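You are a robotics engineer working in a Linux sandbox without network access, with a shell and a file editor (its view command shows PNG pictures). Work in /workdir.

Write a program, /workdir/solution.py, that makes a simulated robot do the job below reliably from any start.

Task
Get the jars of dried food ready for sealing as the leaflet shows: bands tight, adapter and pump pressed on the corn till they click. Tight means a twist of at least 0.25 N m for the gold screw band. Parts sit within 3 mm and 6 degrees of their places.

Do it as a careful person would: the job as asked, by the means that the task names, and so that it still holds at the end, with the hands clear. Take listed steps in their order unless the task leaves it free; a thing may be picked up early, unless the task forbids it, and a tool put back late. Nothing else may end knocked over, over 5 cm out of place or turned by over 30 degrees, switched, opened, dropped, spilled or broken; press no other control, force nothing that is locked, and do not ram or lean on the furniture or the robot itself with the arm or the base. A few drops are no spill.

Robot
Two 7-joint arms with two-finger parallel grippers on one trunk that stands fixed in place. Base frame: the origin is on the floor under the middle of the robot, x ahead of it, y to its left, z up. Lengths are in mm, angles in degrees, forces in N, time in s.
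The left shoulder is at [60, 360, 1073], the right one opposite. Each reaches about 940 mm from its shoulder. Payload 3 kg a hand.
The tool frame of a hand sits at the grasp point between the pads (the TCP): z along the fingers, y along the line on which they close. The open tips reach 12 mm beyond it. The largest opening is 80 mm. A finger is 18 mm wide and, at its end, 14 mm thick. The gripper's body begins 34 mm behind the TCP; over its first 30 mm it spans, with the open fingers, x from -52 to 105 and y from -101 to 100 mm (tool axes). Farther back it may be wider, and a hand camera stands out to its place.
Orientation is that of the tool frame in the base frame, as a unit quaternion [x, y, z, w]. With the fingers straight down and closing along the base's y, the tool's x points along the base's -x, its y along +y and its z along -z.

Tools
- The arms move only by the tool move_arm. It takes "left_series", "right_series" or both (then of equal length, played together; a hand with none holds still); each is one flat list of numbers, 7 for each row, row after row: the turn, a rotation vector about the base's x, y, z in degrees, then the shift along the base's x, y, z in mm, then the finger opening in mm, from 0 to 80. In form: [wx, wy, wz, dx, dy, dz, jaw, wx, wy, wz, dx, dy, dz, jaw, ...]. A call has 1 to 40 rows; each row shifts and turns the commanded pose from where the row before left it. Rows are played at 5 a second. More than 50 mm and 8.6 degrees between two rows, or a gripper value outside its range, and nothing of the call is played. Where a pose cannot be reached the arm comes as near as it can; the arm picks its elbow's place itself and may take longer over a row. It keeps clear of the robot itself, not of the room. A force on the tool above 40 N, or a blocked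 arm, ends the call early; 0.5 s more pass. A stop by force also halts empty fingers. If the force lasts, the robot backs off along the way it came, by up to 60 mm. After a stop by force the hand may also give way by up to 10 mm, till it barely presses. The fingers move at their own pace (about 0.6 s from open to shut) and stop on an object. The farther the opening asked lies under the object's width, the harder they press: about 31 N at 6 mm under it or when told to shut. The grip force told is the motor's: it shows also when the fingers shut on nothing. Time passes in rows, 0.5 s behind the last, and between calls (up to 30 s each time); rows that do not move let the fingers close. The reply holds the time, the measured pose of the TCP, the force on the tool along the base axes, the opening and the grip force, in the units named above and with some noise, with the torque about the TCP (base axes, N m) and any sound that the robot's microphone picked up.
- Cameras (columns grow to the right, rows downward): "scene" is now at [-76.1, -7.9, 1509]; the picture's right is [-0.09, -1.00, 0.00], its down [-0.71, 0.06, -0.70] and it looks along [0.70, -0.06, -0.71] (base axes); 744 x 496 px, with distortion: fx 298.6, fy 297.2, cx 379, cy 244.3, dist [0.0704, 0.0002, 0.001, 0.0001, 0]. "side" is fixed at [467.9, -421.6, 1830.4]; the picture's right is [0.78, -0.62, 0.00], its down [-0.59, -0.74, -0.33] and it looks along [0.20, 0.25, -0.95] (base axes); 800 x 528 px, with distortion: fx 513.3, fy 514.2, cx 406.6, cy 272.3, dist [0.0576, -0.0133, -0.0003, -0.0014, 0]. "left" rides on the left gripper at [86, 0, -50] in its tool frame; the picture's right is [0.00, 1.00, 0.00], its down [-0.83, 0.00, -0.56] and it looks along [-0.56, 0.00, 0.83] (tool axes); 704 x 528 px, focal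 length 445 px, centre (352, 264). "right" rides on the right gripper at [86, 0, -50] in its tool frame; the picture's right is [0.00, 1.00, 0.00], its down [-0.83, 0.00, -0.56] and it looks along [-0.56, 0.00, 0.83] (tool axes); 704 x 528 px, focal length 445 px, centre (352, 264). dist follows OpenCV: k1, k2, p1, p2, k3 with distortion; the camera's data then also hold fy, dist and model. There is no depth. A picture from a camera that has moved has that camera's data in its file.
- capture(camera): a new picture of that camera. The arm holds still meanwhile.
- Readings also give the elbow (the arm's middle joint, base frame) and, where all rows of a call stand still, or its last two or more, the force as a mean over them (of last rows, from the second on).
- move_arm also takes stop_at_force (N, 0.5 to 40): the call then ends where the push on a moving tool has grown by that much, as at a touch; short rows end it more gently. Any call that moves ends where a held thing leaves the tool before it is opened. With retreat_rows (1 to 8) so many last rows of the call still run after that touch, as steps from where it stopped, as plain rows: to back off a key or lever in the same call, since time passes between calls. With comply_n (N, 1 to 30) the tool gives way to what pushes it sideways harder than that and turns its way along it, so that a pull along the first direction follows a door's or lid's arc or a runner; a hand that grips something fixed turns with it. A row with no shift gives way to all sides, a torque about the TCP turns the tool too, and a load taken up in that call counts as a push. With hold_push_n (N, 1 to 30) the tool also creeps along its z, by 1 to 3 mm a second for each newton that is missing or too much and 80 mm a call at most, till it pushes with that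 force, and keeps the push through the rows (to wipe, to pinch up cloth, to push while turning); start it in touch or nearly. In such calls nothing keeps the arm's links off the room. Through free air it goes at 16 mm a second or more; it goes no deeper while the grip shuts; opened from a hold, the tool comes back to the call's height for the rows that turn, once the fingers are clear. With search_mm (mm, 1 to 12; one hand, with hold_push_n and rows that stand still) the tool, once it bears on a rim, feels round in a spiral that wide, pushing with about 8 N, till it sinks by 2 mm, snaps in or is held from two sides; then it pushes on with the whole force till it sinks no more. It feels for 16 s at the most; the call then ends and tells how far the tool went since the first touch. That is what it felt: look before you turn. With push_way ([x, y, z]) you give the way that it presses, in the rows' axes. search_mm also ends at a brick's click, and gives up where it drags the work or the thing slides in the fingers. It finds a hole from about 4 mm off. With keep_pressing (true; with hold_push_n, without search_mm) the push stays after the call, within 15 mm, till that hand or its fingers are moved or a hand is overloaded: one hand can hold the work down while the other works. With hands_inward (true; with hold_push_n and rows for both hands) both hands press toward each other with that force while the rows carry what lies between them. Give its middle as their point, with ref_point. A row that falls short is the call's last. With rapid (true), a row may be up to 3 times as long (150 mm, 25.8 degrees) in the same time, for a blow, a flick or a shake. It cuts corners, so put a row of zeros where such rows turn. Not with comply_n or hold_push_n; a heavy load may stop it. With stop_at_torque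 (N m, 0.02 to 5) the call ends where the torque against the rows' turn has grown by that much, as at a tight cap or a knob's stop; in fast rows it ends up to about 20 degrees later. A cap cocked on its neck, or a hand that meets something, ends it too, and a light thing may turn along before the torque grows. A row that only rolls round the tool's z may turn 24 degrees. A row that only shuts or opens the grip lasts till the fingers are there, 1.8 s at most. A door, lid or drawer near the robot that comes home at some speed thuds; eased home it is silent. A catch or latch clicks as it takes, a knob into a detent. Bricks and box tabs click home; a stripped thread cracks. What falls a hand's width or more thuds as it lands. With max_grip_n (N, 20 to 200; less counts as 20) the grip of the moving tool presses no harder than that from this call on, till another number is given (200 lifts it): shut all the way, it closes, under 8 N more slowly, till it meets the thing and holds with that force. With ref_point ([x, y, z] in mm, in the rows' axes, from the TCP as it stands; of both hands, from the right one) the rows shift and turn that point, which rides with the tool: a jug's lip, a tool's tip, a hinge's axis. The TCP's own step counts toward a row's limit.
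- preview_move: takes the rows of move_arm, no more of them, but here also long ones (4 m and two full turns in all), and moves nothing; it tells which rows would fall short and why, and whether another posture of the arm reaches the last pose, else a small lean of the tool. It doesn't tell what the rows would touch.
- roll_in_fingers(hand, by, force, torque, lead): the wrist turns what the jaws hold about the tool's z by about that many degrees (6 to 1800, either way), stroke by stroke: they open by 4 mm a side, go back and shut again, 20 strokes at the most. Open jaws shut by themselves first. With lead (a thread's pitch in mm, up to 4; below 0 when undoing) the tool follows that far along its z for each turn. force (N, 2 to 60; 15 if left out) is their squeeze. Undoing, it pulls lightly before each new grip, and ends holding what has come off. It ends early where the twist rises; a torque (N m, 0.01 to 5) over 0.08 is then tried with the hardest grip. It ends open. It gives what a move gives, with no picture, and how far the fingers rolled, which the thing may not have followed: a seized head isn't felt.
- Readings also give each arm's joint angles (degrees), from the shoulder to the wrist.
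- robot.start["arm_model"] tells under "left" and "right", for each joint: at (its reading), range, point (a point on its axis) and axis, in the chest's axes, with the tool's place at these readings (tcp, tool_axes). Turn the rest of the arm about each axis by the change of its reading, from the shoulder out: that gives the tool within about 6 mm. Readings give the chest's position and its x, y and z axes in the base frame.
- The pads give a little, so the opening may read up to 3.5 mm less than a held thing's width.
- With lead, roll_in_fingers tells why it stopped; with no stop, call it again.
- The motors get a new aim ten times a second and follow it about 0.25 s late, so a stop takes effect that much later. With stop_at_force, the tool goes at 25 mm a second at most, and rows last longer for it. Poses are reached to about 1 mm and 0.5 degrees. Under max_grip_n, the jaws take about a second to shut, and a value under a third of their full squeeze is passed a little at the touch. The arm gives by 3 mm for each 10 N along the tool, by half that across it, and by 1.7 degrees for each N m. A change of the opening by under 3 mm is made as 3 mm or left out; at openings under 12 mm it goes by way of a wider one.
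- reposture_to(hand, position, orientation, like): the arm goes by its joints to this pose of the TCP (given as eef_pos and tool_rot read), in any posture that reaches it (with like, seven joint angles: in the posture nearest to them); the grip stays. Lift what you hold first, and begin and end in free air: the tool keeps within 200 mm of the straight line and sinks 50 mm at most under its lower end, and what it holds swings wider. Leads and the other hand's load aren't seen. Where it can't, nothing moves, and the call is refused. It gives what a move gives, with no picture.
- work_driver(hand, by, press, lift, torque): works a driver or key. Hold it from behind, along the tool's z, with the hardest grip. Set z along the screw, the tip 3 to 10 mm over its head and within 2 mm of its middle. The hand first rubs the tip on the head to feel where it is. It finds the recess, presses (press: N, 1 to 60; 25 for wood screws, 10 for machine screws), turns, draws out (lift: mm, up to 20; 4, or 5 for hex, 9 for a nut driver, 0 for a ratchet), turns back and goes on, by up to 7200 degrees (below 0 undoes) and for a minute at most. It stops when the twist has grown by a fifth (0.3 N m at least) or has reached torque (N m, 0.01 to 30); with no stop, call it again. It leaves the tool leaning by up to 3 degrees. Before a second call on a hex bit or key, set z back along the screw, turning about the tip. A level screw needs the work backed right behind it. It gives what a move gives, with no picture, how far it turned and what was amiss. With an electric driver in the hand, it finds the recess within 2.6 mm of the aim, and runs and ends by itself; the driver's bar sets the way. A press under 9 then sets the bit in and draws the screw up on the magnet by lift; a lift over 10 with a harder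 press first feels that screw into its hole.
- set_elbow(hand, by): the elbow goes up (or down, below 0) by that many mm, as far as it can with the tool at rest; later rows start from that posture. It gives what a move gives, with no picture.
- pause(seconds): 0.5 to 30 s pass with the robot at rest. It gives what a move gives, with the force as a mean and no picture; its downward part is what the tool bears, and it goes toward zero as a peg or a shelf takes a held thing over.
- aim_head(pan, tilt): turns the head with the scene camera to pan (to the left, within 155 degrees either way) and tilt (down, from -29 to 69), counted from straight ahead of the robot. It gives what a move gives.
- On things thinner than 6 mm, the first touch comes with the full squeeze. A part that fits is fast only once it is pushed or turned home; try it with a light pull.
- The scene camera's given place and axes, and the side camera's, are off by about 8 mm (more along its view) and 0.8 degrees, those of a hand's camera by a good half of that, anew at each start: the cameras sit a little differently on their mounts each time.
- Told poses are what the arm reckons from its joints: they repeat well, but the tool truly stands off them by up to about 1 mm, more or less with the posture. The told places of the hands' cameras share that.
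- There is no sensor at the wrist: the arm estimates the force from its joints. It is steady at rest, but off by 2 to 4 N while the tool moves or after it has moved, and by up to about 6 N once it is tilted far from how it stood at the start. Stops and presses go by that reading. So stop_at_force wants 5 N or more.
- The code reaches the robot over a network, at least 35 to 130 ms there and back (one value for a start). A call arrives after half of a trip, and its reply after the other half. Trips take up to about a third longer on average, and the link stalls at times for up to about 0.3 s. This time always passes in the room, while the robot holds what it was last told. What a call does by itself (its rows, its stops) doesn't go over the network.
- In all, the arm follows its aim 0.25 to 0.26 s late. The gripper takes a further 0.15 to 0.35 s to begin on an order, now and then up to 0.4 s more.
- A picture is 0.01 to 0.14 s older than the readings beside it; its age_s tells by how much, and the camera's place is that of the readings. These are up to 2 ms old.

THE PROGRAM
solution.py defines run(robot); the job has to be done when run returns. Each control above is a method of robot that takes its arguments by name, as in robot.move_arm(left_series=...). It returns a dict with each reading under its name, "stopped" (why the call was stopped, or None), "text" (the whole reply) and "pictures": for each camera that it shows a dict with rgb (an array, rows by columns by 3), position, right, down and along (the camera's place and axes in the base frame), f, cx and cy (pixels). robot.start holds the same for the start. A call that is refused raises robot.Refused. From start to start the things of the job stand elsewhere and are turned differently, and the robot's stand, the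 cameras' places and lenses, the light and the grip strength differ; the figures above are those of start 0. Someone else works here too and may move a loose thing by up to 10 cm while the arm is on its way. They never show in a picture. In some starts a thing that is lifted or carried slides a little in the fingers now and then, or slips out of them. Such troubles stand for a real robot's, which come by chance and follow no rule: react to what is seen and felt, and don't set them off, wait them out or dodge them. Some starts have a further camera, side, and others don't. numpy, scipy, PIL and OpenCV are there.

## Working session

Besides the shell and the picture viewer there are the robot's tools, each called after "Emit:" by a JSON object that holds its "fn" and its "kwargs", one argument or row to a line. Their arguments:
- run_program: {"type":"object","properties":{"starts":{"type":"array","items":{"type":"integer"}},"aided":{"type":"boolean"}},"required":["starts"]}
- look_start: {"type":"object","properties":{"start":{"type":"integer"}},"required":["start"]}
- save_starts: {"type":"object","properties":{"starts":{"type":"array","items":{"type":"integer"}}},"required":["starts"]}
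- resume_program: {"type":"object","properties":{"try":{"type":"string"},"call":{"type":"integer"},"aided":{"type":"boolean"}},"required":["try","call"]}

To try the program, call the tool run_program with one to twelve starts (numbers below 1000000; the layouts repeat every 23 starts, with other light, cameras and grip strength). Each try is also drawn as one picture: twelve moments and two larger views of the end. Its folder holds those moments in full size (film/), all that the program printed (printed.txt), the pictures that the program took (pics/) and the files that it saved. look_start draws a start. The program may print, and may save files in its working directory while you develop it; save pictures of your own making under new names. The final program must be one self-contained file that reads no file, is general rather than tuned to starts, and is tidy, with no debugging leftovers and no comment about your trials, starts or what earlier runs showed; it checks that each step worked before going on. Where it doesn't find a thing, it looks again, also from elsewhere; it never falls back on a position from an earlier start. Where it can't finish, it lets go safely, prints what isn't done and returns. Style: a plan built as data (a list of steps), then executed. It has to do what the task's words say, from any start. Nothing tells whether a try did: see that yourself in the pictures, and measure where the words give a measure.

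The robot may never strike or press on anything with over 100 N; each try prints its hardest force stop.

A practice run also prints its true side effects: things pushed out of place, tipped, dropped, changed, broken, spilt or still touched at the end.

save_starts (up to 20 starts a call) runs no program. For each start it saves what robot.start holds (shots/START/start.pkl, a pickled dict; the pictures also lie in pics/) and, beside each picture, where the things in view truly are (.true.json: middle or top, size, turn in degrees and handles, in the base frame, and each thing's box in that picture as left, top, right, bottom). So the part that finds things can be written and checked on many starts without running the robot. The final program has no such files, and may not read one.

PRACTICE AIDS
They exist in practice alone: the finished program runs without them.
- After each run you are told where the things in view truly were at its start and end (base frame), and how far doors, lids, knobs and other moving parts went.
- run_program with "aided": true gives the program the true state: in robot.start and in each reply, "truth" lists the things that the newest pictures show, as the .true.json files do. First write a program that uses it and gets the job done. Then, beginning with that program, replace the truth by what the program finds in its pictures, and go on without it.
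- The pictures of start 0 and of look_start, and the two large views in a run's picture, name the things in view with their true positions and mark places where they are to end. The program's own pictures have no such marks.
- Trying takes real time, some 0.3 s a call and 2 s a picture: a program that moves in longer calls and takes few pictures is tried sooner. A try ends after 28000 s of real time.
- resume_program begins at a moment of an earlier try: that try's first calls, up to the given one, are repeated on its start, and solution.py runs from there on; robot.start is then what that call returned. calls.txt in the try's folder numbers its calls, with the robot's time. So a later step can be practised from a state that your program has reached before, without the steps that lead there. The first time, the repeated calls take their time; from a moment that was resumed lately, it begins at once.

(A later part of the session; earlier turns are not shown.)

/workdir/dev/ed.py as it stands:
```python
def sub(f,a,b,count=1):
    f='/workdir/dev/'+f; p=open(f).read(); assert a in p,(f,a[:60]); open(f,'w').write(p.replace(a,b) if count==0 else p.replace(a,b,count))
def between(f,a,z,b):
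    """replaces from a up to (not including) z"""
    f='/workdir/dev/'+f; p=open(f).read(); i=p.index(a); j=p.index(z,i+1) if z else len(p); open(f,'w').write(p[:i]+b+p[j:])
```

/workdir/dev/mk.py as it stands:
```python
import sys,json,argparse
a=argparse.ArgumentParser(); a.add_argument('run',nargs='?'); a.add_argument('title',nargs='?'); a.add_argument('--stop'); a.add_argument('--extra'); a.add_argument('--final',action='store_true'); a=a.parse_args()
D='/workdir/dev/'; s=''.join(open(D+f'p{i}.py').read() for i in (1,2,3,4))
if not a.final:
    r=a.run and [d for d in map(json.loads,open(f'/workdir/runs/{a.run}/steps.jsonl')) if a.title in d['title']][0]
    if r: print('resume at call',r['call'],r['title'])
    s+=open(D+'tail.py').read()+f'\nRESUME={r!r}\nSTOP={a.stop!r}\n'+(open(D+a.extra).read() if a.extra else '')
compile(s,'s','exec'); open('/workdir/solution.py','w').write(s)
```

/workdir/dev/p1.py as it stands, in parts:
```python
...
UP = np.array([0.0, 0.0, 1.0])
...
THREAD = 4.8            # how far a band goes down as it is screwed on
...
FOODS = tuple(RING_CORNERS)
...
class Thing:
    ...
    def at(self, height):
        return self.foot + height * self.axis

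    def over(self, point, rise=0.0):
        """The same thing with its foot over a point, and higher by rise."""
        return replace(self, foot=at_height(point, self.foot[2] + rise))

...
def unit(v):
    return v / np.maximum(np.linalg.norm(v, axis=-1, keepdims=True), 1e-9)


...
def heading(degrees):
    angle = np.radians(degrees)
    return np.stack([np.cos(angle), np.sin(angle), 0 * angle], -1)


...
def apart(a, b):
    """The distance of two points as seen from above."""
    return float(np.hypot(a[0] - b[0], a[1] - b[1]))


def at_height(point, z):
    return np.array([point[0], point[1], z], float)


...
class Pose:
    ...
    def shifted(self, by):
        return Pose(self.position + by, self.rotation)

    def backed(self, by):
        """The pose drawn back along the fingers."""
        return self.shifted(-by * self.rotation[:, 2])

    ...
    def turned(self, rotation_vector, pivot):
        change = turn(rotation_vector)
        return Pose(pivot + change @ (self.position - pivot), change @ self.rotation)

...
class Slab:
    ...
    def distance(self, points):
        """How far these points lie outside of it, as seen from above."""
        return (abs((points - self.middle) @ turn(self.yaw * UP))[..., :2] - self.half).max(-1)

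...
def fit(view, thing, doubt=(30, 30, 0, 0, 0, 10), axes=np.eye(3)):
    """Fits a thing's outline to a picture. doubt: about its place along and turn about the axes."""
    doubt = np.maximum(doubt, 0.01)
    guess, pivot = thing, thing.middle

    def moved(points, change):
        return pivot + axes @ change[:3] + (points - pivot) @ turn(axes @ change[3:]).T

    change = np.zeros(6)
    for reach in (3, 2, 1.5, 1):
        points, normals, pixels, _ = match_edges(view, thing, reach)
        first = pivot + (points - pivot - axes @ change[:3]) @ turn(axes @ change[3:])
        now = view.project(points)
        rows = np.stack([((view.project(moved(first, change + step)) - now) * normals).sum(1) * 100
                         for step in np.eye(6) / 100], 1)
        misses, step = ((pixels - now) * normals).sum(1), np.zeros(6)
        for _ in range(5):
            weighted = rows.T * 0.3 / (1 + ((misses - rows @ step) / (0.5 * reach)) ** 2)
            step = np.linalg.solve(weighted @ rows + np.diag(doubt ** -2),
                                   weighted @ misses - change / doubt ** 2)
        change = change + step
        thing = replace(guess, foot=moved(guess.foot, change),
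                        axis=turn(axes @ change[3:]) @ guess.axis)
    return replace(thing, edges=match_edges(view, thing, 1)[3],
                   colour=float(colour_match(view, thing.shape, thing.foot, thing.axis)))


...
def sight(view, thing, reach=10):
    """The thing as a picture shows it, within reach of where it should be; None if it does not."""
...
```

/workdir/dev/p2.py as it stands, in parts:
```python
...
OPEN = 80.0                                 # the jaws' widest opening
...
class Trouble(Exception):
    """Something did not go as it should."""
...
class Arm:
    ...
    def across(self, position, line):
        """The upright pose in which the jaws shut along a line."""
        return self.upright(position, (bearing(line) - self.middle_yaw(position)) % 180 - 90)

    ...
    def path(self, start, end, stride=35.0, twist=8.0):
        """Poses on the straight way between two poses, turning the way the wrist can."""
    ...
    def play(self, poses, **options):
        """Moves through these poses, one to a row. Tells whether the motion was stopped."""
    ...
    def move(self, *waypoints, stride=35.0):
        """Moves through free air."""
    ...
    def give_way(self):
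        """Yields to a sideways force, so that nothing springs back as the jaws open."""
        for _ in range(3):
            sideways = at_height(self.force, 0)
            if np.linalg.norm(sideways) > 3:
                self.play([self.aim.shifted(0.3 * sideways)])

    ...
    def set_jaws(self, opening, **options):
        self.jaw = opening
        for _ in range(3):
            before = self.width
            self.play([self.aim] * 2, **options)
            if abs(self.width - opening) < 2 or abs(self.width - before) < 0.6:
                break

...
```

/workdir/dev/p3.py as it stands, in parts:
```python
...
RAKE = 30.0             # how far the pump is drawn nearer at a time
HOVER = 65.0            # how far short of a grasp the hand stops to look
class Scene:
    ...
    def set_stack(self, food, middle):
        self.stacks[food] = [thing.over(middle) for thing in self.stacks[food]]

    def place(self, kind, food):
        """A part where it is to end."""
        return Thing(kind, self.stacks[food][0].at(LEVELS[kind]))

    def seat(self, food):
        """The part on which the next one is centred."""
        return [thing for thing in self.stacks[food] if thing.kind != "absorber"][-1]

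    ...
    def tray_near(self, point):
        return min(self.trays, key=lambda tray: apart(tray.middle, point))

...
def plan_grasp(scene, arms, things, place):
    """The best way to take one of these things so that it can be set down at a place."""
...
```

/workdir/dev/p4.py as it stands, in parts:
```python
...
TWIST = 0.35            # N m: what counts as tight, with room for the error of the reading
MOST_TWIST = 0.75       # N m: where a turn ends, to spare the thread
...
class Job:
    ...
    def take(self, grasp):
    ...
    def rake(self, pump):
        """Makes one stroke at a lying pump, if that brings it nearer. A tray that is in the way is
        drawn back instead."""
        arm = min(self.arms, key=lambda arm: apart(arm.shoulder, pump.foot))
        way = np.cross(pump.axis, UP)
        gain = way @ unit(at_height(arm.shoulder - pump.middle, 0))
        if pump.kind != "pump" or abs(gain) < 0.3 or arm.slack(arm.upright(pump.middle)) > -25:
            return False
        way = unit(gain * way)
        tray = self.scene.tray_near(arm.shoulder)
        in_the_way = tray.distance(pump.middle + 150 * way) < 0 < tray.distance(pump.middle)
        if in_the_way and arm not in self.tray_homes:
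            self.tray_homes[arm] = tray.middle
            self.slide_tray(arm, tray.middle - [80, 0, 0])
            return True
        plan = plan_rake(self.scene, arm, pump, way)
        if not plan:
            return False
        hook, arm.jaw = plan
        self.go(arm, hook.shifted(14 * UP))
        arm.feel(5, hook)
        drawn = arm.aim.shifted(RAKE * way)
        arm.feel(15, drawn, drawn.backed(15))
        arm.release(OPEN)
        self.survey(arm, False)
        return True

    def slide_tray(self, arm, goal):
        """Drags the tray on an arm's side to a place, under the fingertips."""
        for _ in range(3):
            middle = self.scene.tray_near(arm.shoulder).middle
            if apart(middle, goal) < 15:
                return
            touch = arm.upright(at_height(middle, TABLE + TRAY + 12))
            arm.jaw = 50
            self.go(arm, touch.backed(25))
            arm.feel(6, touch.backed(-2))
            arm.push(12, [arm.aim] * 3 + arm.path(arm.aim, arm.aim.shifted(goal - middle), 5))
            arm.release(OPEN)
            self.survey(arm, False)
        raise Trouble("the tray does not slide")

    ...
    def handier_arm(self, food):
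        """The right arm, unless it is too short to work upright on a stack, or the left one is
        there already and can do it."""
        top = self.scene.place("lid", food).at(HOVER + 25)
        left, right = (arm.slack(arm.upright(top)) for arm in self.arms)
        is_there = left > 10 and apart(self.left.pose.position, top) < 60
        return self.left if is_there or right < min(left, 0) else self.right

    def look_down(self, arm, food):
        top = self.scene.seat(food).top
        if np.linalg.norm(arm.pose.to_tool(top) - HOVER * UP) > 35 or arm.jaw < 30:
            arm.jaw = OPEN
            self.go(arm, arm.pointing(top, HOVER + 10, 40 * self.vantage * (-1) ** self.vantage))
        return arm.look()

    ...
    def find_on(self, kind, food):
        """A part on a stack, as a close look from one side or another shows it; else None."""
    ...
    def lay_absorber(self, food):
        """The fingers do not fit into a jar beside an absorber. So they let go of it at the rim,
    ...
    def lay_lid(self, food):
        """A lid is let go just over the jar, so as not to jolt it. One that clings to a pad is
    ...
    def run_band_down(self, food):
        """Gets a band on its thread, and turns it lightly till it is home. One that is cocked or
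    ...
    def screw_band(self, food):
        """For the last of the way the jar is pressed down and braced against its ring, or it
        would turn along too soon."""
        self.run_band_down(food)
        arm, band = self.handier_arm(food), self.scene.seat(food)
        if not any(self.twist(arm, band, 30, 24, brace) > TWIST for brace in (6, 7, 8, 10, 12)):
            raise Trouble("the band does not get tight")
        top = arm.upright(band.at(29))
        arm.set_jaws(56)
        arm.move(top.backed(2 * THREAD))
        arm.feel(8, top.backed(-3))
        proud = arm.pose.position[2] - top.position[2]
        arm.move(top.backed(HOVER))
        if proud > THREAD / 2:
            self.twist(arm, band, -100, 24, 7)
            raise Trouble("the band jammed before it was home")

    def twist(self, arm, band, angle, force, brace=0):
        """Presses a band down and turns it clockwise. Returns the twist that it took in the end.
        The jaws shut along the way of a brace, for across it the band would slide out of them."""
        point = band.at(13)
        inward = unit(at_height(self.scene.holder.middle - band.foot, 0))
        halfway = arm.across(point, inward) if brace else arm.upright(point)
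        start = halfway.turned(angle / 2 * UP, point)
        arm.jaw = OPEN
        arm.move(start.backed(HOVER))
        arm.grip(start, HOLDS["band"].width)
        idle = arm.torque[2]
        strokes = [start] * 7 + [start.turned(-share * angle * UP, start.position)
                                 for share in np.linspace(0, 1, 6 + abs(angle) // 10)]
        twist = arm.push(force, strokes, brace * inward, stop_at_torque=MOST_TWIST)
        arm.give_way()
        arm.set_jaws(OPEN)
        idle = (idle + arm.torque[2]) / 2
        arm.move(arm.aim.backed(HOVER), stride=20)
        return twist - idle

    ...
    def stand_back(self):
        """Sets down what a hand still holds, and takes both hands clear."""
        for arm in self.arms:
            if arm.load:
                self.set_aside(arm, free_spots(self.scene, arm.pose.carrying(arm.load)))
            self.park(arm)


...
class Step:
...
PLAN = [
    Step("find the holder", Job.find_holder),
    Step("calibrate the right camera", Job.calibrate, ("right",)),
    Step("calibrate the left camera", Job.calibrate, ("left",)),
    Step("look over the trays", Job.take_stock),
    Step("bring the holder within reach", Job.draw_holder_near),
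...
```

```bash
cd /workdir && cp -r dev/p4.py dev/p4_087.py && cd dev && python - <<'E'
from ed import *
between('p4.py','        tray = self.scene.tray_near(arm.shoulder)\n        in_the_way','        plan = plan_rake','''        tray = self.scene.tray_near(arm.shoulder)
        if tray.distance(pump.middle + 150 * way) < 0 < tray.distance(pump.middle):
            if arm not in self.tray_homes:
                self.tray_homes[arm] = tray.middle
                lengthwise = heading((tray.yaw + 45) % 90 - 45)
                self.slide_tray(arm, tray.middle - max(tray.middle[0] - 620, 60) * lengthwise)
                return True
            if tray.distance(pump.middle) < 2 * RAKE + 2:
                return False
''')
sub('p4.py','''        """Makes one stroke at a lying pump, if that brings it nearer. A tray that is in the way is
        drawn back instead."""''','''        """Makes one stroke at a lying pump, if that brings it nearer and leaves room for a finger.
        A tray that is in the way is drawn back first."""''')
sub('p4.py','''        for _ in range(3):
            middle = self.scene.tray_near''','''        for _ in range(5):
            middle = self.scene.tray_near''')
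between('p4.py','        self.run_band_down(food)\n','    def twist(','''        if self.scene.seat(food).kind == food:
            self.lay_absorber(food)
            self.lay_lid(food)
        self.run_band_down(food)
        arm, band = self.handier_arm(food), self.scene.seat(food)
        if not any(self.twist(arm, band, 30, 24, brace) > TWIST for brace in (6, 7, 8, 10, 12)):
            raise Trouble("the band does not get tight")
        if sight(self.look_down(arm, food), self.scene.place("absorber", food), 13):
            self.unscrew_band(arm, food)
            self.scene.stacks[food].pop()
            raise Trouble("the lid is missing under the band")

    def unscrew_band(self, arm, food):
        band = self.scene.seat(food)
        self.twist(arm, band, -60, 24, 8)
        for rise in (0, THREAD):
            self.twist(arm, band.over(band.foot, rise), -270, 8)
        self.take(plan_grasp(self.scene, [arm], [band.over(band.foot, THREAD)], band))
        self.scene.stacks[food].pop()
        self.stand_back()

''')
sub('p4.py','''        idle = arm.torque[2]
        strokes''','''        strokes''')
sub('p4.py','''        idle = (idle + arm.torque[2]) / 2
        arm.move(arm.aim.backed(HOVER), stride=20)
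        return twist - idle''','''        twist -= arm.torque[2]
        arm.move(arm.aim.backed(HOVER), stride=20)
        return twist''')
E
cat > x18.py <<'E'

ATTEMPTS=3
OUT=open('exp.jsonl','w')
def state(food,T):
    j=[t for t in T or [] if t['name'].endswith('dried '+food)]
    if not j: return None
    j=j[0]; o=[t for t in T if 'absorber' in t['name'] and apart(t['centre'],j['centre'])<35]; l=[t for t in T if 'lid' in t['name'] and apart(t['centre'],j['centre'])<35]
    return dict(jar=j['centre'],yaw=j.get('yaw'),tilt=j.get('tilt'),ab=o[0]['centre'] if o else None,aby=o[0].get('yaw') if o else None,lid=l[0]['centre'] if l else None)
def cycle(job,food,mode,rng):
    arm=job.right; band=job.scene.seat(food); R=dict(mode=mode,food=food,ph=[]); angle,force,brace=30,24,rng.choice([6,6,7,8])
    def rec(name):
        o=SPY.last; R['ph'].append(dict(name=name,n=SPY.n,F=o['right_contact_force'],T=o['right_wrist_torque'],p=o['right_eef_pos'],heard=[l for l in o['text'].splitlines() if 'heard' in l],t=state(food,o.get('truth'))))
    point=band.at(13)+[*rng.normal(0,.4,2),0]; inward=unit(at_height(job.scene.holder.middle-band.foot,0)); R['brace']=brace
    start=arm.across(point,inward).turned(angle/2*UP,point); arm.jaw=OPEN
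    if arm.aim.position[2]>point[2]+30: arm.move(start.backed(HOVER))
    arm.move(start.backed(8),start); rec('in'); arm.set_jaws(0,max_grip_n=200); rec('shut')
    strokes=[start]*7+[start.turned(-s*angle*UP,start.position) for s in np.linspace(0,1,6+abs(angle)//10)]
    br=brace*inward; out=0.11*force*unit(at_height(arm.aim.position-arm.shoulder,0))
    poses=[p.shifted(br*np.clip(r/6-.5,0,1)-out*min(1,r/3)) for r,p in enumerate(strokes,1)]
    R['stopped']=arm.play(poses,hold_push_n=force,push_way=[0,0,-1],stop_at_torque=MOST_TWIST); rec('push')
    give=.5*force*UP+.85*(out-br)
    if not R['stopped']:
        arm.play(arm.path(arm.aim,arm.aim.shifted(.4*give),3)); rec('ease')
        if mode: arm.set_jaws(OPEN); rec('open')
        arm.play(arm.path(arm.aim,arm.aim.shifted(.6*give),3)); rec('ease2')
    if not mode or R['stopped']: arm.give_way(); arm.set_jaws(OPEN); rec('open')
    arm.move(arm.aim.backed(14),stride=20)
    SPY.capture(camera='right'); rec('end')
    print(json.dumps(R,default=lambda x:np.asarray(x).tolist()),file=OUT,flush=True)
def experiment(job,food):
    job.run_band_down(food); rng=np.random.default_rng()
    for k in range(36):
        cycle(job,food,(k//6)%2,rng)
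        if k%6==5:
            job.right.move(job.right.aim.backed(50)); b=job.find_on('band',food)
            if b: job.scene.set_stack(food,b.middle)
PLAN[5:]=[s for s in PLAN[5:17] if 'corn' not in s.title]+[Step('screw a band on the '+f,experiment,(f,)) for f in FOODS if f!='corn']
E
cd .. && python dev/mk.py --extra x18.py
```

```text
(no output)
```

Emit:
{"fn": "run_program", "kwargs": {
  "starts": [41,136,40,54,20,35],
  "aided": true
}}

```text
start 41: the program ran to its end; ended at 489 s after 250 calls; force stops 0; side effects: none; picture: runs/088_start41/film.png
truly, at the start (base frame, mm): jar holder middle [767.0, -92.0, 758.0], turned -90.0 degrees; jar of dried corn middle [664.0, 116.0, 793.0], turned -78.0 degrees; oxygen absorber middle [618.0, 330.0, 752.0], turned 168.0 degrees; gold jar lid middle [641.0, -275.0, 758.0], turned -90.0 degrees; jar of dried peas middle [631.0, 209.0, 793.0], turned -166.0 degrees; oxygen absorber middle [679.0, 329.0, 752.0], turned -78.0 degrees; gold jar lid middle [641.0, -375.0, 758.0], turned -90.0 degrees; jar of dried carrots middle [766.0, 137.0, 793.0], turned -78.0 degrees; oxygen absorber middle [752.0, 367.0, 752.0], turned -23.0 degrees; gold jar lid middle [745.0, -275.0, 758.0], turned -90.0 degrees; jar of dried beets middle [745.0, 235.0, 793.0], turned -78.0 degrees; oxygen absorber middle [832.0, 301.0, 752.0], turned -67.0 degrees; gold jar lid middle [745.0, -375.0, 758.0], turned -90.0 degrees; gold screw band middle [641.0, -475.0, 753.0], turned -90.0 degrees; gold screw band middle [745.0, -475.0, 753.0], turned -90.0 degrees; gold screw band middle [840.0, -426.0, 753.0], turned 173.0 degrees
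truly, at the end (base frame, mm): jar holder middle [693.0, -83.0, 758.0], turned -91.0 degrees; jar of dried corn middle [664.0, 116.0, 793.0], turned -78.0 degrees; oxygen absorber middle [751.0, -141.0, 835.0], turned -128.0 degrees; gold jar lid middle [641.0, -275.0, 758.0], turned -90.0 degrees; jar of dried peas middle [640.0, -24.0, 808.0], turned 129.0 degrees; oxygen absorber middle [755.0, -26.0, 835.0], turned -68.0 degrees; gold jar lid middle [755.0, -25.0, 857.0], turned 12.0 degrees; jar of dried carrots middle [755.0, -25.0, 808.0], turned 172.0 degrees; oxygen absorber middle [752.0, 367.0, 752.0], turned -23.0 degrees; gold jar lid middle [753.0, -141.0, 857.0], turned -130.0 degrees; jar of dried beets middle [752.0, -141.0, 808.0], turned 152.0 degrees; oxygen absorber middle [640.0, -24.0, 835.0], turned -101.0 degrees; gold jar lid middle [640.0, -25.0, 857.0], turned -116.0 degrees; gold screw band middle [641.0, -475.0, 753.0], turned -90.0 degrees; gold screw band middle [745.0, -475.0, 753.0], turned -90.0 degrees; gold screw band middle [640.0, -24.0, 852.0], turned -117.0 degrees
Traceback (most recent call last):
  File "solution.py", line 1961, in attempt
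    try: ok=_attempt(job,step,refused)
            ~~~~~~~~^^^^^^^^^^^^^^^^^^
  File "solution.py", line 1874, in attempt
    step.action(job, *step.arguments)
    ~~~~~~~~~~~^^^^^^^^^^^^^^^^^^^^^^
  File "solution.py", line 2006, in experiment
    cycle(job,food,(k//6)%2,rng)
    ~~~~~^^^^^^^^^^^^^^^^^^^^^^^
  File "solution.py", line 2001, in cycle
    SPY.capture(camera='right'); rec('end')
                                 ~~~^^^^^^^
  File "solution.py", line 1985, in rec
    o=SPY.last; R['ph'].append(dict(name=name,n=SPY.n,F=o['right_contact_force'],T=o['right_wrist_torque'],p=o['right_eef_pos'],heard=[l for l in o['text'].splitlines() if 'heard' in l],t=state(food,o.get('truth'))))
                                                        ~^^^^^^^^^^^^^^^^^^^^^^^
KeyError: 'right_contact_force'

Not done: screw a band on the peas; screw a band on the carrots; screw a band on the beets

start 136: the program ran to its end; ended at 543 s after 265 calls; force stops 0; side effects: none; picture: runs/088_start136/film.png
truly, at the start (base frame, mm): jar holder middle [663.0, -117.0, 758.0], turned -85.0 degrees; jar of dried corn middle [591.0, 85.0, 793.0], turned -90.0 degrees; oxygen absorber middle [512.0, 161.0, 748.0], turned -11.0 degrees; gold jar lid middle [586.0, -329.0, 758.0], turned -88.0 degrees; jar of dried peas middle [591.0, 185.0, 793.0], turned -90.0 degrees; oxygen absorber middle [555.0, 317.0, 752.0], turned 20.0 degrees; gold jar lid middle [590.0, -429.0, 758.0], turned -88.0 degrees; jar of dried carrots middle [695.0, 85.0, 793.0], turned -90.0 degrees; oxygen absorber middle [717.0, 318.0, 752.0], turned 78.0 degrees; gold jar lid middle [690.0, -325.0, 758.0], turned -88.0 degrees; jar of dried beets middle [695.0, 185.0, 793.0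], turned -90.0 degrees; oxygen absorber middle [787.0, 227.0, 752.0], turned 35.0 degrees; gold jar lid middle [694.0, -425.0, 758.0], turned -88.0 degrees; gold screw band middle [593.0, -529.0, 753.0], turned -88.0 degrees; gold screw band middle [718.0, -520.0, 753.0], turned -53.0 degrees; gold screw band middle [817.0, -525.0, 753.0], turned 93.0 degrees
truly, at the end (base frame, mm): jar holder middle [663.0, -117.0, 758.0], turned -85.0 degrees; jar of dried corn middle [591.0, 85.0, 793.0], turned -90.0 degrees; oxygen absorber middle [718.0, -55.0, 835.0], turned -51.0 degrees; gold jar lid middle [586.0, -329.0, 758.0], turned -88.0 degrees; jar of dried peas middle [603.0, -65.0, 808.0], turned -145.0 degrees; oxygen absorber middle [555.0, 317.0, 752.0], turned 20.0 degrees; gold jar lid middle [719.0, -55.0, 857.0], turned -8.0 degrees; jar of dried carrots middle [719.0, -55.0, 808.0], turned 180.0 degrees; oxygen absorber middle [728.0, -169.0, 835.0], turned -57.0 degrees; gold jar lid middle [729.0, -169.0, 857.0], turned -148.0 degrees; jar of dried beets middle [729.0, -170.0, 808.0], turned 49.0 degrees; oxygen absorber middle [604.0, -65.0, 835.0], turned 15.0 degrees; gold jar lid middle [603.0, -65.0, 857.0], turned -141.0 degrees; gold screw band middle [593.0, -529.0, 753.0], turned -88.0 degrees; gold screw band middle [603.0, -65.0, 852.0], turned -69.0 degrees; gold screw band middle [817.0, -525.0, 753.0], turned 93.0 degrees
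stand the peas in the holder: the fingers met something on their way in
Traceback (most recent call last):
  File "solution.py", line 1961, in attempt
    try: ok=_attempt(job,step,refused)
            ~~~~~~~~^^^^^^^^^^^^^^^^^^
  File "solution.py", line 1874, in attempt
    step.action(job, *step.arguments)
    ~~~~~~~~~~~^^^^^^^^^^^^^^^^^^^^^^
  File "solution.py", line 2006, in experiment
    cycle(job,food,(k//6)%2,rng)
    ~~~~~^^^^^^^^^^^^^^^^^^^^^^^
  File "solution.py", line 2001, in cycle
    SPY.capture(camera='right'); rec('end')
                                 ~~~^^^^^^^
  File "solution.py", line 1985, in rec
    o=SPY.last; R['ph'].append(dict(name=name,n=SPY.n,F=o['right_contact_force'],T=o['right_wrist_torque'],p=o['right_eef_pos'],heard=[l for l in o['text'].splitlines() if 'heard' in l],t=state(food,o.get('truth'))))
                                                        ~^^^^^^^^^^^^^^^^^^^^^^^
KeyError: 'right_contact_force'

Not done: screw a band on the peas; screw a band on the carrots; screw a band on the beets

start 40: the program ran to its end; ended at 455 s after 231 calls; force stops 0; side effects: none; picture: runs/088_start40/film.png
truly, at the start (base frame, mm): jar holder middle [620.0, -68.0, 758.0], turned -176.0 degrees; jar of dried corn middle [591.0, 135.0, 793.0], turned -90.0 degrees; oxygen absorber middle [576.0, 312.0, 752.0], turned 160.0 degrees; gold jar lid middle [602.0, -277.0, 758.0], turned -87.0 degrees; jar of dried peas middle [605.0, 229.0, 793.0], turned -6.0 degrees; oxygen absorber middle [634.0, 317.0, 752.0], turned 99.0 degrees; gold jar lid middle [608.0, -377.0, 758.0], turned -87.0 degrees; jar of dried carrots middle [695.0, 135.0, 793.0], turned -90.0 degrees; oxygen absorber middle [776.0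, 281.0, 752.0], turned -176.0 degrees; gold jar lid middle [706.0, -271.0, 758.0], turned -87.0 degrees; jar of dried beets middle [695.0, 235.0, 793.0], turned -90.0 degrees; oxygen absorber middle [837.0, 338.0, 752.0], turned -155.0 degrees; gold jar lid middle [711.0, -371.0, 758.0], turned -87.0 degrees; gold screw band middle [613.0, -476.0, 753.0], turned -87.0 degrees; gold screw band middle [717.0, -470.0, 753.0], turned -87.0 degrees; gold screw band middle [826.0, -384.0, 753.0], turned -132.0 degrees
truly, at the end (base frame, mm): jar holder middle [620.0, -68.0, 758.0], turned -176.0 degrees; jar of dried corn middle [591.0, 135.0, 793.0], turned -90.0 degrees; oxygen absorber middle [682.0, -125.0, 835.0], turned 121.0 degrees; gold jar lid middle [602.0, -277.0, 758.0], turned -87.0 degrees; jar of dried peas middle [674.0, -11.0, 808.0], turned 41.0 degrees; oxygen absorber middle [567.0, -133.0, 835.0], turned 39.0 degrees; gold jar lid middle [682.0, -124.0, 857.0], turned -85.0 degrees; jar of dried carrots middle [682.0, -125.0, 808.0], turned 101.0 degrees; oxygen absorber middle [674.0, -11.0, 835.0], turned 173.0 degrees; gold jar lid middle [568.0, -133.0, 857.0], turned -167.0 degrees; jar of dried beets middle [568.0, -133.0, 808.0], turned -130.0 degrees; oxygen absorber middle [837.0, 338.0, 752.0], turned -155.0 degrees; gold jar lid middle [674.0, -11.0, 857.0], turned -88.0 degrees; gold screw band middle [613.0, -476.0, 753.0], turned -87.0 degrees; gold screw band middle [674.0, -11.0, 852.0], turned -15.0 degrees; gold screw band middle [826.0, -384.0, 753.0], turned -132.0 degrees
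Traceback (most recent call last):
  File "solution.py", line 1961, in attempt
    try: ok=_attempt(job,step,refused)
            ~~~~~~~~^^^^^^^^^^^^^^^^^^
  File "solution.py", line 1874, in attempt
    step.action(job, *step.arguments)
    ~~~~~~~~~~~^^^^^^^^^^^^^^^^^^^^^^
  File "solution.py", line 2006, in experiment
    cycle(job,food,(k//6)%2,rng)
    ~~~~~^^^^^^^^^^^^^^^^^^^^^^^
  File "solution.py", line 2001, in cycle
    SPY.capture(camera='right'); rec('end')
                                 ~~~^^^^^^^
  File "solution.py", line 1985, in rec
    o=SPY.last; R['ph'].append(dict(name=name,n=SPY.n,F=o['right_contact_force'],T=o['right_wrist_torque'],p=o['right_eef_pos'],heard=[l for l in o['text'].splitlines() if 'heard' in l],t=state(food,o.get('truth'))))
                                                        ~^^^^^^^^^^^^^^^^^^^^^^^
KeyError: 'right_contact_force'

Not done: screw a band on the peas; screw a band on the carrots; screw a band on the beets

start 54: the program ran to its end; ended at 473 s after 238 calls; force stops 0; side effects: none; picture: runs/088_start54/film.png
truly, at the start (base frame, mm): jar holder middle [693.0, -29.0, 758.0], turned -92.0 degrees; jar of dried corn middle [541.0, 185.0, 793.0], turned -90.0 degrees; oxygen absorber middle [526.0, 411.0, 752.0], turned -61.0 degrees; gold jar lid middle [521.0, -227.0, 758.0], turned -89.0 degrees; jar of dried peas middle [541.0, 285.0, 793.0], turned -90.0 degrees; oxygen absorber middle [617.0, 404.0, 752.0], turned -12.0 degrees; gold jar lid middle [522.0, -327.0, 758.0], turned -89.0 degrees; jar of dried carrots middle [645.0, 185.0, 793.0], turned -90.0 degrees; oxygen absorber middle [676.0, 370.0, 752.0], turned 167.0 degrees; gold jar lid middle [625.0,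 -226.0, 758.0], turned -89.0 degrees; jar of dried beets middle [645.0, 285.0, 793.0], turned -90.0 degrees; oxygen absorber middle [771.0, 380.0, 752.0], turned -63.0 degrees; gold jar lid middle [626.0, -326.0, 758.0], turned -89.0 degrees; gold screw band middle [523.0, -427.0, 753.0], turned -89.0 degrees; gold screw band middle [627.0, -426.0, 753.0], turned -89.0 degrees; gold screw band middle [715.0, -387.0, 753.0], turned -83.0 degrees
truly, at the end (base frame, mm): jar holder middle [679.0, -27.0, 758.0], turned -92.0 degrees; jar of dried corn middle [541.0, 185.0, 793.0], turned -90.0 degrees; oxygen absorber middle [526.0, 411.0, 752.0], turned -61.0 degrees; gold jar lid middle [521.0, -227.0, 758.0], turned -89.0 degrees; jar of dried peas middle [627.0, 34.0, 808.0], turned -132.0 degrees; oxygen absorber middle [742.0, 28.0, 835.0], turned 29.0 degrees; gold jar lid middle [743.0, 28.0, 857.0], turned 10.0 degrees; jar of dried carrots middle [742.0, 28.0, 808.0], turned 170.0 degrees; oxygen absorber middle [628.0, 33.0, 835.0], turned 155.0 degrees; gold jar lid middle [738.0, -87.0, 857.0], turned -139.0 degrees; jar of dried beets middle [737.0, -87.0, 808.0], turned 59.0 degrees; oxygen absorber middle [737.0, -87.0, 835.0], turned -91.0 degrees; gold jar lid middle [627.0, 33.0, 857.0], turned -110.0 degrees; gold screw band middle [523.0, -427.0, 753.0], turned -89.0 degrees; gold screw band middle [627.0, -426.0, 753.0], turned -89.0 degrees; gold screw band middle [627.0, 34.0, 852.0], turned -12.0 degrees
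Traceback (most recent call last):
  File "solution.py", line 1961, in attempt
    try: ok=_attempt(job,step,refused)
            ~~~~~~~~^^^^^^^^^^^^^^^^^^
  File "solution.py", line 1874, in attempt
    step.action(job, *step.arguments)
    ~~~~~~~~~~~^^^^^^^^^^^^^^^^^^^^^^
  File "solution.py", line 2006, in experiment
    cycle(job,food,(k//6)%2,rng)
    ~~~~~^^^^^^^^^^^^^^^^^^^^^^^
  File "solution.py", line 2001, in cycle
    SPY.capture(camera='right'); rec('end')
                                 ~~~^^^^^^^
  File "solution.py", line 1985, in rec
    o=SPY.last; R['ph'].append(dict(name=name,n=SPY.n,F=o['right_contact_force'],T=o['right_wrist_torque'],p=o['right_eef_pos'],heard=[l for l in o['text'].splitlines() if 'heard' in l],t=state(food,o.get('truth'))))
                                                        ~^^^^^^^^^^^^^^^^^^^^^^^
KeyError: 'right_contact_force'

Not done: screw a band on the peas; screw a band on the carrots; screw a band on the beets

start 20: the program ran to its end; ended at 476 s after 240 calls; force stops 0; side effects: none; picture: runs/088_start20/film.png
truly, at the start (base frame, mm): jar holder middle [712.0, -120.0, 758.0], turned -7.0 degrees; jar of dried corn middle [535.0, 71.0, 793.0], turned -109.0 degrees; oxygen absorber middle [530.0, 290.0, 752.0], turned -90.0 degrees; gold jar lid middle [541.0, -325.0, 758.0], turned -90.0 degrees; jar of dried peas middle [533.0, 200.0, 793.0], turned -46.0 degrees; oxygen absorber middle [588.0, 311.0, 752.0], turned 167.0 degrees; gold jar lid middle [541.0, -425.0, 758.0], turned -90.0 degrees; jar of dried carrots middle [645.0, 85.0, 793.0], turned -90.0 degrees; oxygen absorber middle [722.0, 218.0, 752.0], turned 169.0 degrees; gold jar lid middle [645.0, -325.0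, 758.0], turned -90.0 degrees; jar of dried beets middle [645.0, 185.0, 793.0], turned -90.0 degrees; oxygen absorber middle [742.0, 301.0, 752.0], turned -116.0 degrees; gold jar lid middle [645.0, -425.0, 758.0], turned -90.0 degrees; gold screw band middle [541.0, -525.0, 753.0], turned -90.0 degrees; gold screw band middle [645.0, -525.0, 753.0], turned -90.0 degrees; gold screw band middle [746.0, -451.0, 753.0], turned -139.0 degrees
truly, at the end (base frame, mm): jar holder middle [673.0, -118.0, 758.0], turned -7.0 degrees; jar of dried corn middle [535.0, 71.0, 793.0], turned -109.0 degrees; oxygen absorber middle [738.0, -66.0, 835.0], turned -11.0 degrees; gold jar lid middle [541.0, -325.0, 758.0], turned -90.0 degrees; jar of dried peas middle [609.0, -164.0, 808.0], turned -111.0 degrees; oxygen absorber middle [588.0, 311.0, 752.0], turned 167.0 degrees; gold jar lid middle [624.0, -50.0, 857.0], turned -80.0 degrees; jar of dried carrots middle [624.0, -50.0, 808.0], turned -120.0 degrees; oxygen absorber middle [609.0, -163.0, 835.0], turned 125.0 degrees; gold jar lid middle [739.0, -65.0, 857.0], turned -180.0 degrees; jar of dried beets middle [738.0, -66.0, 808.0], turned -150.0 degrees; oxygen absorber middle [624.0, -51.0, 835.0], turned -77.0 degrees; gold jar lid middle [608.0, -164.0, 857.0], turned -86.0 degrees; gold screw band middle [541.0, -525.0, 753.0], turned -90.0 degrees; gold screw band middle [645.0, -525.0, 753.0], turned -90.0 degrees; gold screw band middle [609.0, -164.0, 852.0], turned -41.0 degrees
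Traceback (most recent call last):
  File "solution.py", line 1961, in attempt
    try: ok=_attempt(job,step,refused)
            ~~~~~~~~^^^^^^^^^^^^^^^^^^
  File "solution.py", line 1874, in attempt
    step.action(job, *step.arguments)
    ~~~~~~~~~~~^^^^^^^^^^^^^^^^^^^^^^
  File "solution.py", line 2006, in experiment
    cycle(job,food,(k//6)%2,rng)
    ~~~~~^^^^^^^^^^^^^^^^^^^^^^^
  File "solution.py", line 2001, in cycle
    SPY.capture(camera='right'); rec('end')
                                 ~~~^^^^^^^
  File "solution.py", line 1985, in rec
    o=SPY.last; R['ph'].append(dict(name=name,n=SPY.n,F=o['right_contact_force'],T=o['right_wrist_torque'],p=o['right_eef_pos'],heard=[l for l in o['text'].splitlines() if 'heard' in l],t=state(food,o.get('truth'))))
                                                        ~^^^^^^^^^^^^^^^^^^^^^^^
KeyError: 'right_contact_force'

Not done: screw a band on the peas; screw a band on the carrots; screw a band on the beets

start 35: the program ran to its end; ended at 484 s after 237 calls; force stops 0; side effects: none; picture: runs/088_start35/film.png
truly, at the start (base frame, mm): jar holder middle [757.0, -74.0, 758.0], turned -177.0 degrees; jar of dried corn middle [592.0, 140.0, 793.0], turned -91.0 degrees; oxygen absorber middle [568.0, 320.0, 752.0], turned -123.0 degrees; gold jar lid middle [593.0, -268.0, 758.0], turned -91.0 degrees; jar of dried peas middle [593.0, 240.0, 793.0], turned -91.0 degrees; oxygen absorber middle [654.0, 344.0, 752.0], turned -91.0 degrees; gold jar lid middle [590.0, -368.0, 758.0], turned -91.0 degrees; jar of dried carrots middle [696.0, 138.0, 793.0], turned -91.0 degrees; oxygen absorber middle [716.0, 359.0, 752.0], turned -13.0 degrees; gold jar lid middle [697.0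, -271.0, 758.0], turned -91.0 degrees; jar of dried beets middle [697.0, 238.0, 793.0], turned -91.0 degrees; oxygen absorber middle [784.0, 254.0, 752.0], turned -96.0 degrees; gold jar lid middle [694.0, -371.0, 758.0], turned -91.0 degrees; gold screw band middle [588.0, -468.0, 753.0], turned -91.0 degrees; gold screw band middle [692.0, -471.0, 753.0], turned -91.0 degrees; gold screw band middle [809.0, -395.0, 753.0], turned -20.0 degrees
truly, at the end (base frame, mm): jar holder middle [705.0, -62.0, 758.0], turned -179.0 degrees; jar of dried corn middle [592.0, 140.0, 793.0], turned -91.0 degrees; oxygen absorber middle [650.0, -123.0, 835.0], turned -164.0 degrees; gold jar lid middle [593.0, -268.0, 758.0], turned -91.0 degrees; jar of dried peas middle [762.0, -7.0, 808.0], turned 150.0 degrees; oxygen absorber middle [764.0, -121.0, 835.0], turned -11.0 degrees; gold jar lid middle [763.0, -122.0, 857.0], turned -72.0 degrees; jar of dried carrots middle [763.0, -121.0, 808.0], turned -70.0 degrees; oxygen absorber middle [716.0, 359.0, 752.0], turned -13.0 degrees; gold jar lid middle [650.0, -123.0, 857.0], turned 179.0 degrees; jar of dried beets middle [650.0, -123.0, 808.0], turned -131.0 degrees; oxygen absorber middle [762.0, -7.0, 835.0], turned -155.0 degrees; gold jar lid middle [762.0, -7.0, 857.0], turned -40.0 degrees; gold screw band middle [588.0, -468.0, 753.0], turned -91.0 degrees; gold screw band middle [762.0, -7.0, 852.0], turned 44.0 degrees; gold screw band middle [809.0, -395.0, 753.0], turned -20.0 degrees
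Traceback (most recent call last):
  File "solution.py", line 1961, in attempt
    try: ok=_attempt(job,step,refused)
            ~~~~~~~~^^^^^^^^^^^^^^^^^^
  File "solution.py", line 1874, in attempt
    step.action(job, *step.arguments)
    ~~~~~~~~~~~^^^^^^^^^^^^^^^^^^^^^^
  File "solution.py", line 2006, in experiment
    cycle(job,food,(k//6)%2,rng)
    ~~~~~^^^^^^^^^^^^^^^^^^^^^^^
  File "solution.py", line 2001, in cycle
    SPY.capture(camera='right'); rec('end')
                                 ~~~^^^^^^^
  File "solution.py", line 1985, in rec
    o=SPY.last; R['ph'].append(dict(name=name,n=SPY.n,F=o['right_contact_force'],T=o['right_wrist_torque'],p=o['right_eef_pos'],heard=[l for l in o['text'].splitlines() if 'heard' in l],t=state(food,o.get('truth'))))
                                                        ~^^^^^^^^^^^^^^^^^^^^^^^
KeyError: 'right_contact_force'

Not done: screw a band on the peas; screw a band on the carrots; screw a band on the beets
```

```bash
cd /workdir && sed -i "s/F=o\['right_contact_force'\],T=o\['right_wrist_torque'\],p=o\['right_eef_pos'\]/F=o.get('right_contact_force'),T=o.get('right_wrist_torque'),p=o.get('right_eef_pos')/; s/o\['text'\].splitlines() if 'heard' in l\],t=state/(o.get('text') or '').splitlines() if 'heard' in l],t=state/" dev/x18.py && python dev/mk.py --extra x18.py; grep -B8 -A2 "TROUBLE" runs/088_start136/log.txt | cut -c1-200
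```

```text
   pull [-4.6  2.   0. ]
== stand the peas in the holder (call 46)
   grasp 9 ('left', array([590.3, 184.9, 793.4]), 'lean 0 roll 13')
 #47 128s r move15 [ 530.7 -555.5 1039. ] F [-1  0  2] Tz 0.07 w 80.1 j3 -8 ey -384 
 #48 131s l move8 [590.4 184.3 906.4] F [-1  0  1] Tz 0.11 w 80.1 j3 -12 ey 292 
 #49 LOOK left
   sight peas [590.9 185.3 793.4] tilt 0.0@-149 e0.89 c0.58 err [-0.1  0.3  0.4] moved [0.5 0.4 0. ]
 #50 135s l move15 stop_at_force=8 [591.1 184.9 854.1] F [-1  0  1] Tz 0.17 w 80.1 j3 -10 ey 279 row 15 (left): TOUCH as was asked; the command
   !! TROUBLE the fingers met something on their way in
 #51 137s l move9 [ 529.9  324.2 1039.7] F [ 0 -1 -1] Tz 0.09 w 80.1 j3 -17 ey 378 
 #52 142s r move20 [ 671.2 -123.5 1051.7] F [-2  0  1] Tz -0.11 w 80.1 j3 15 ey -296 
```

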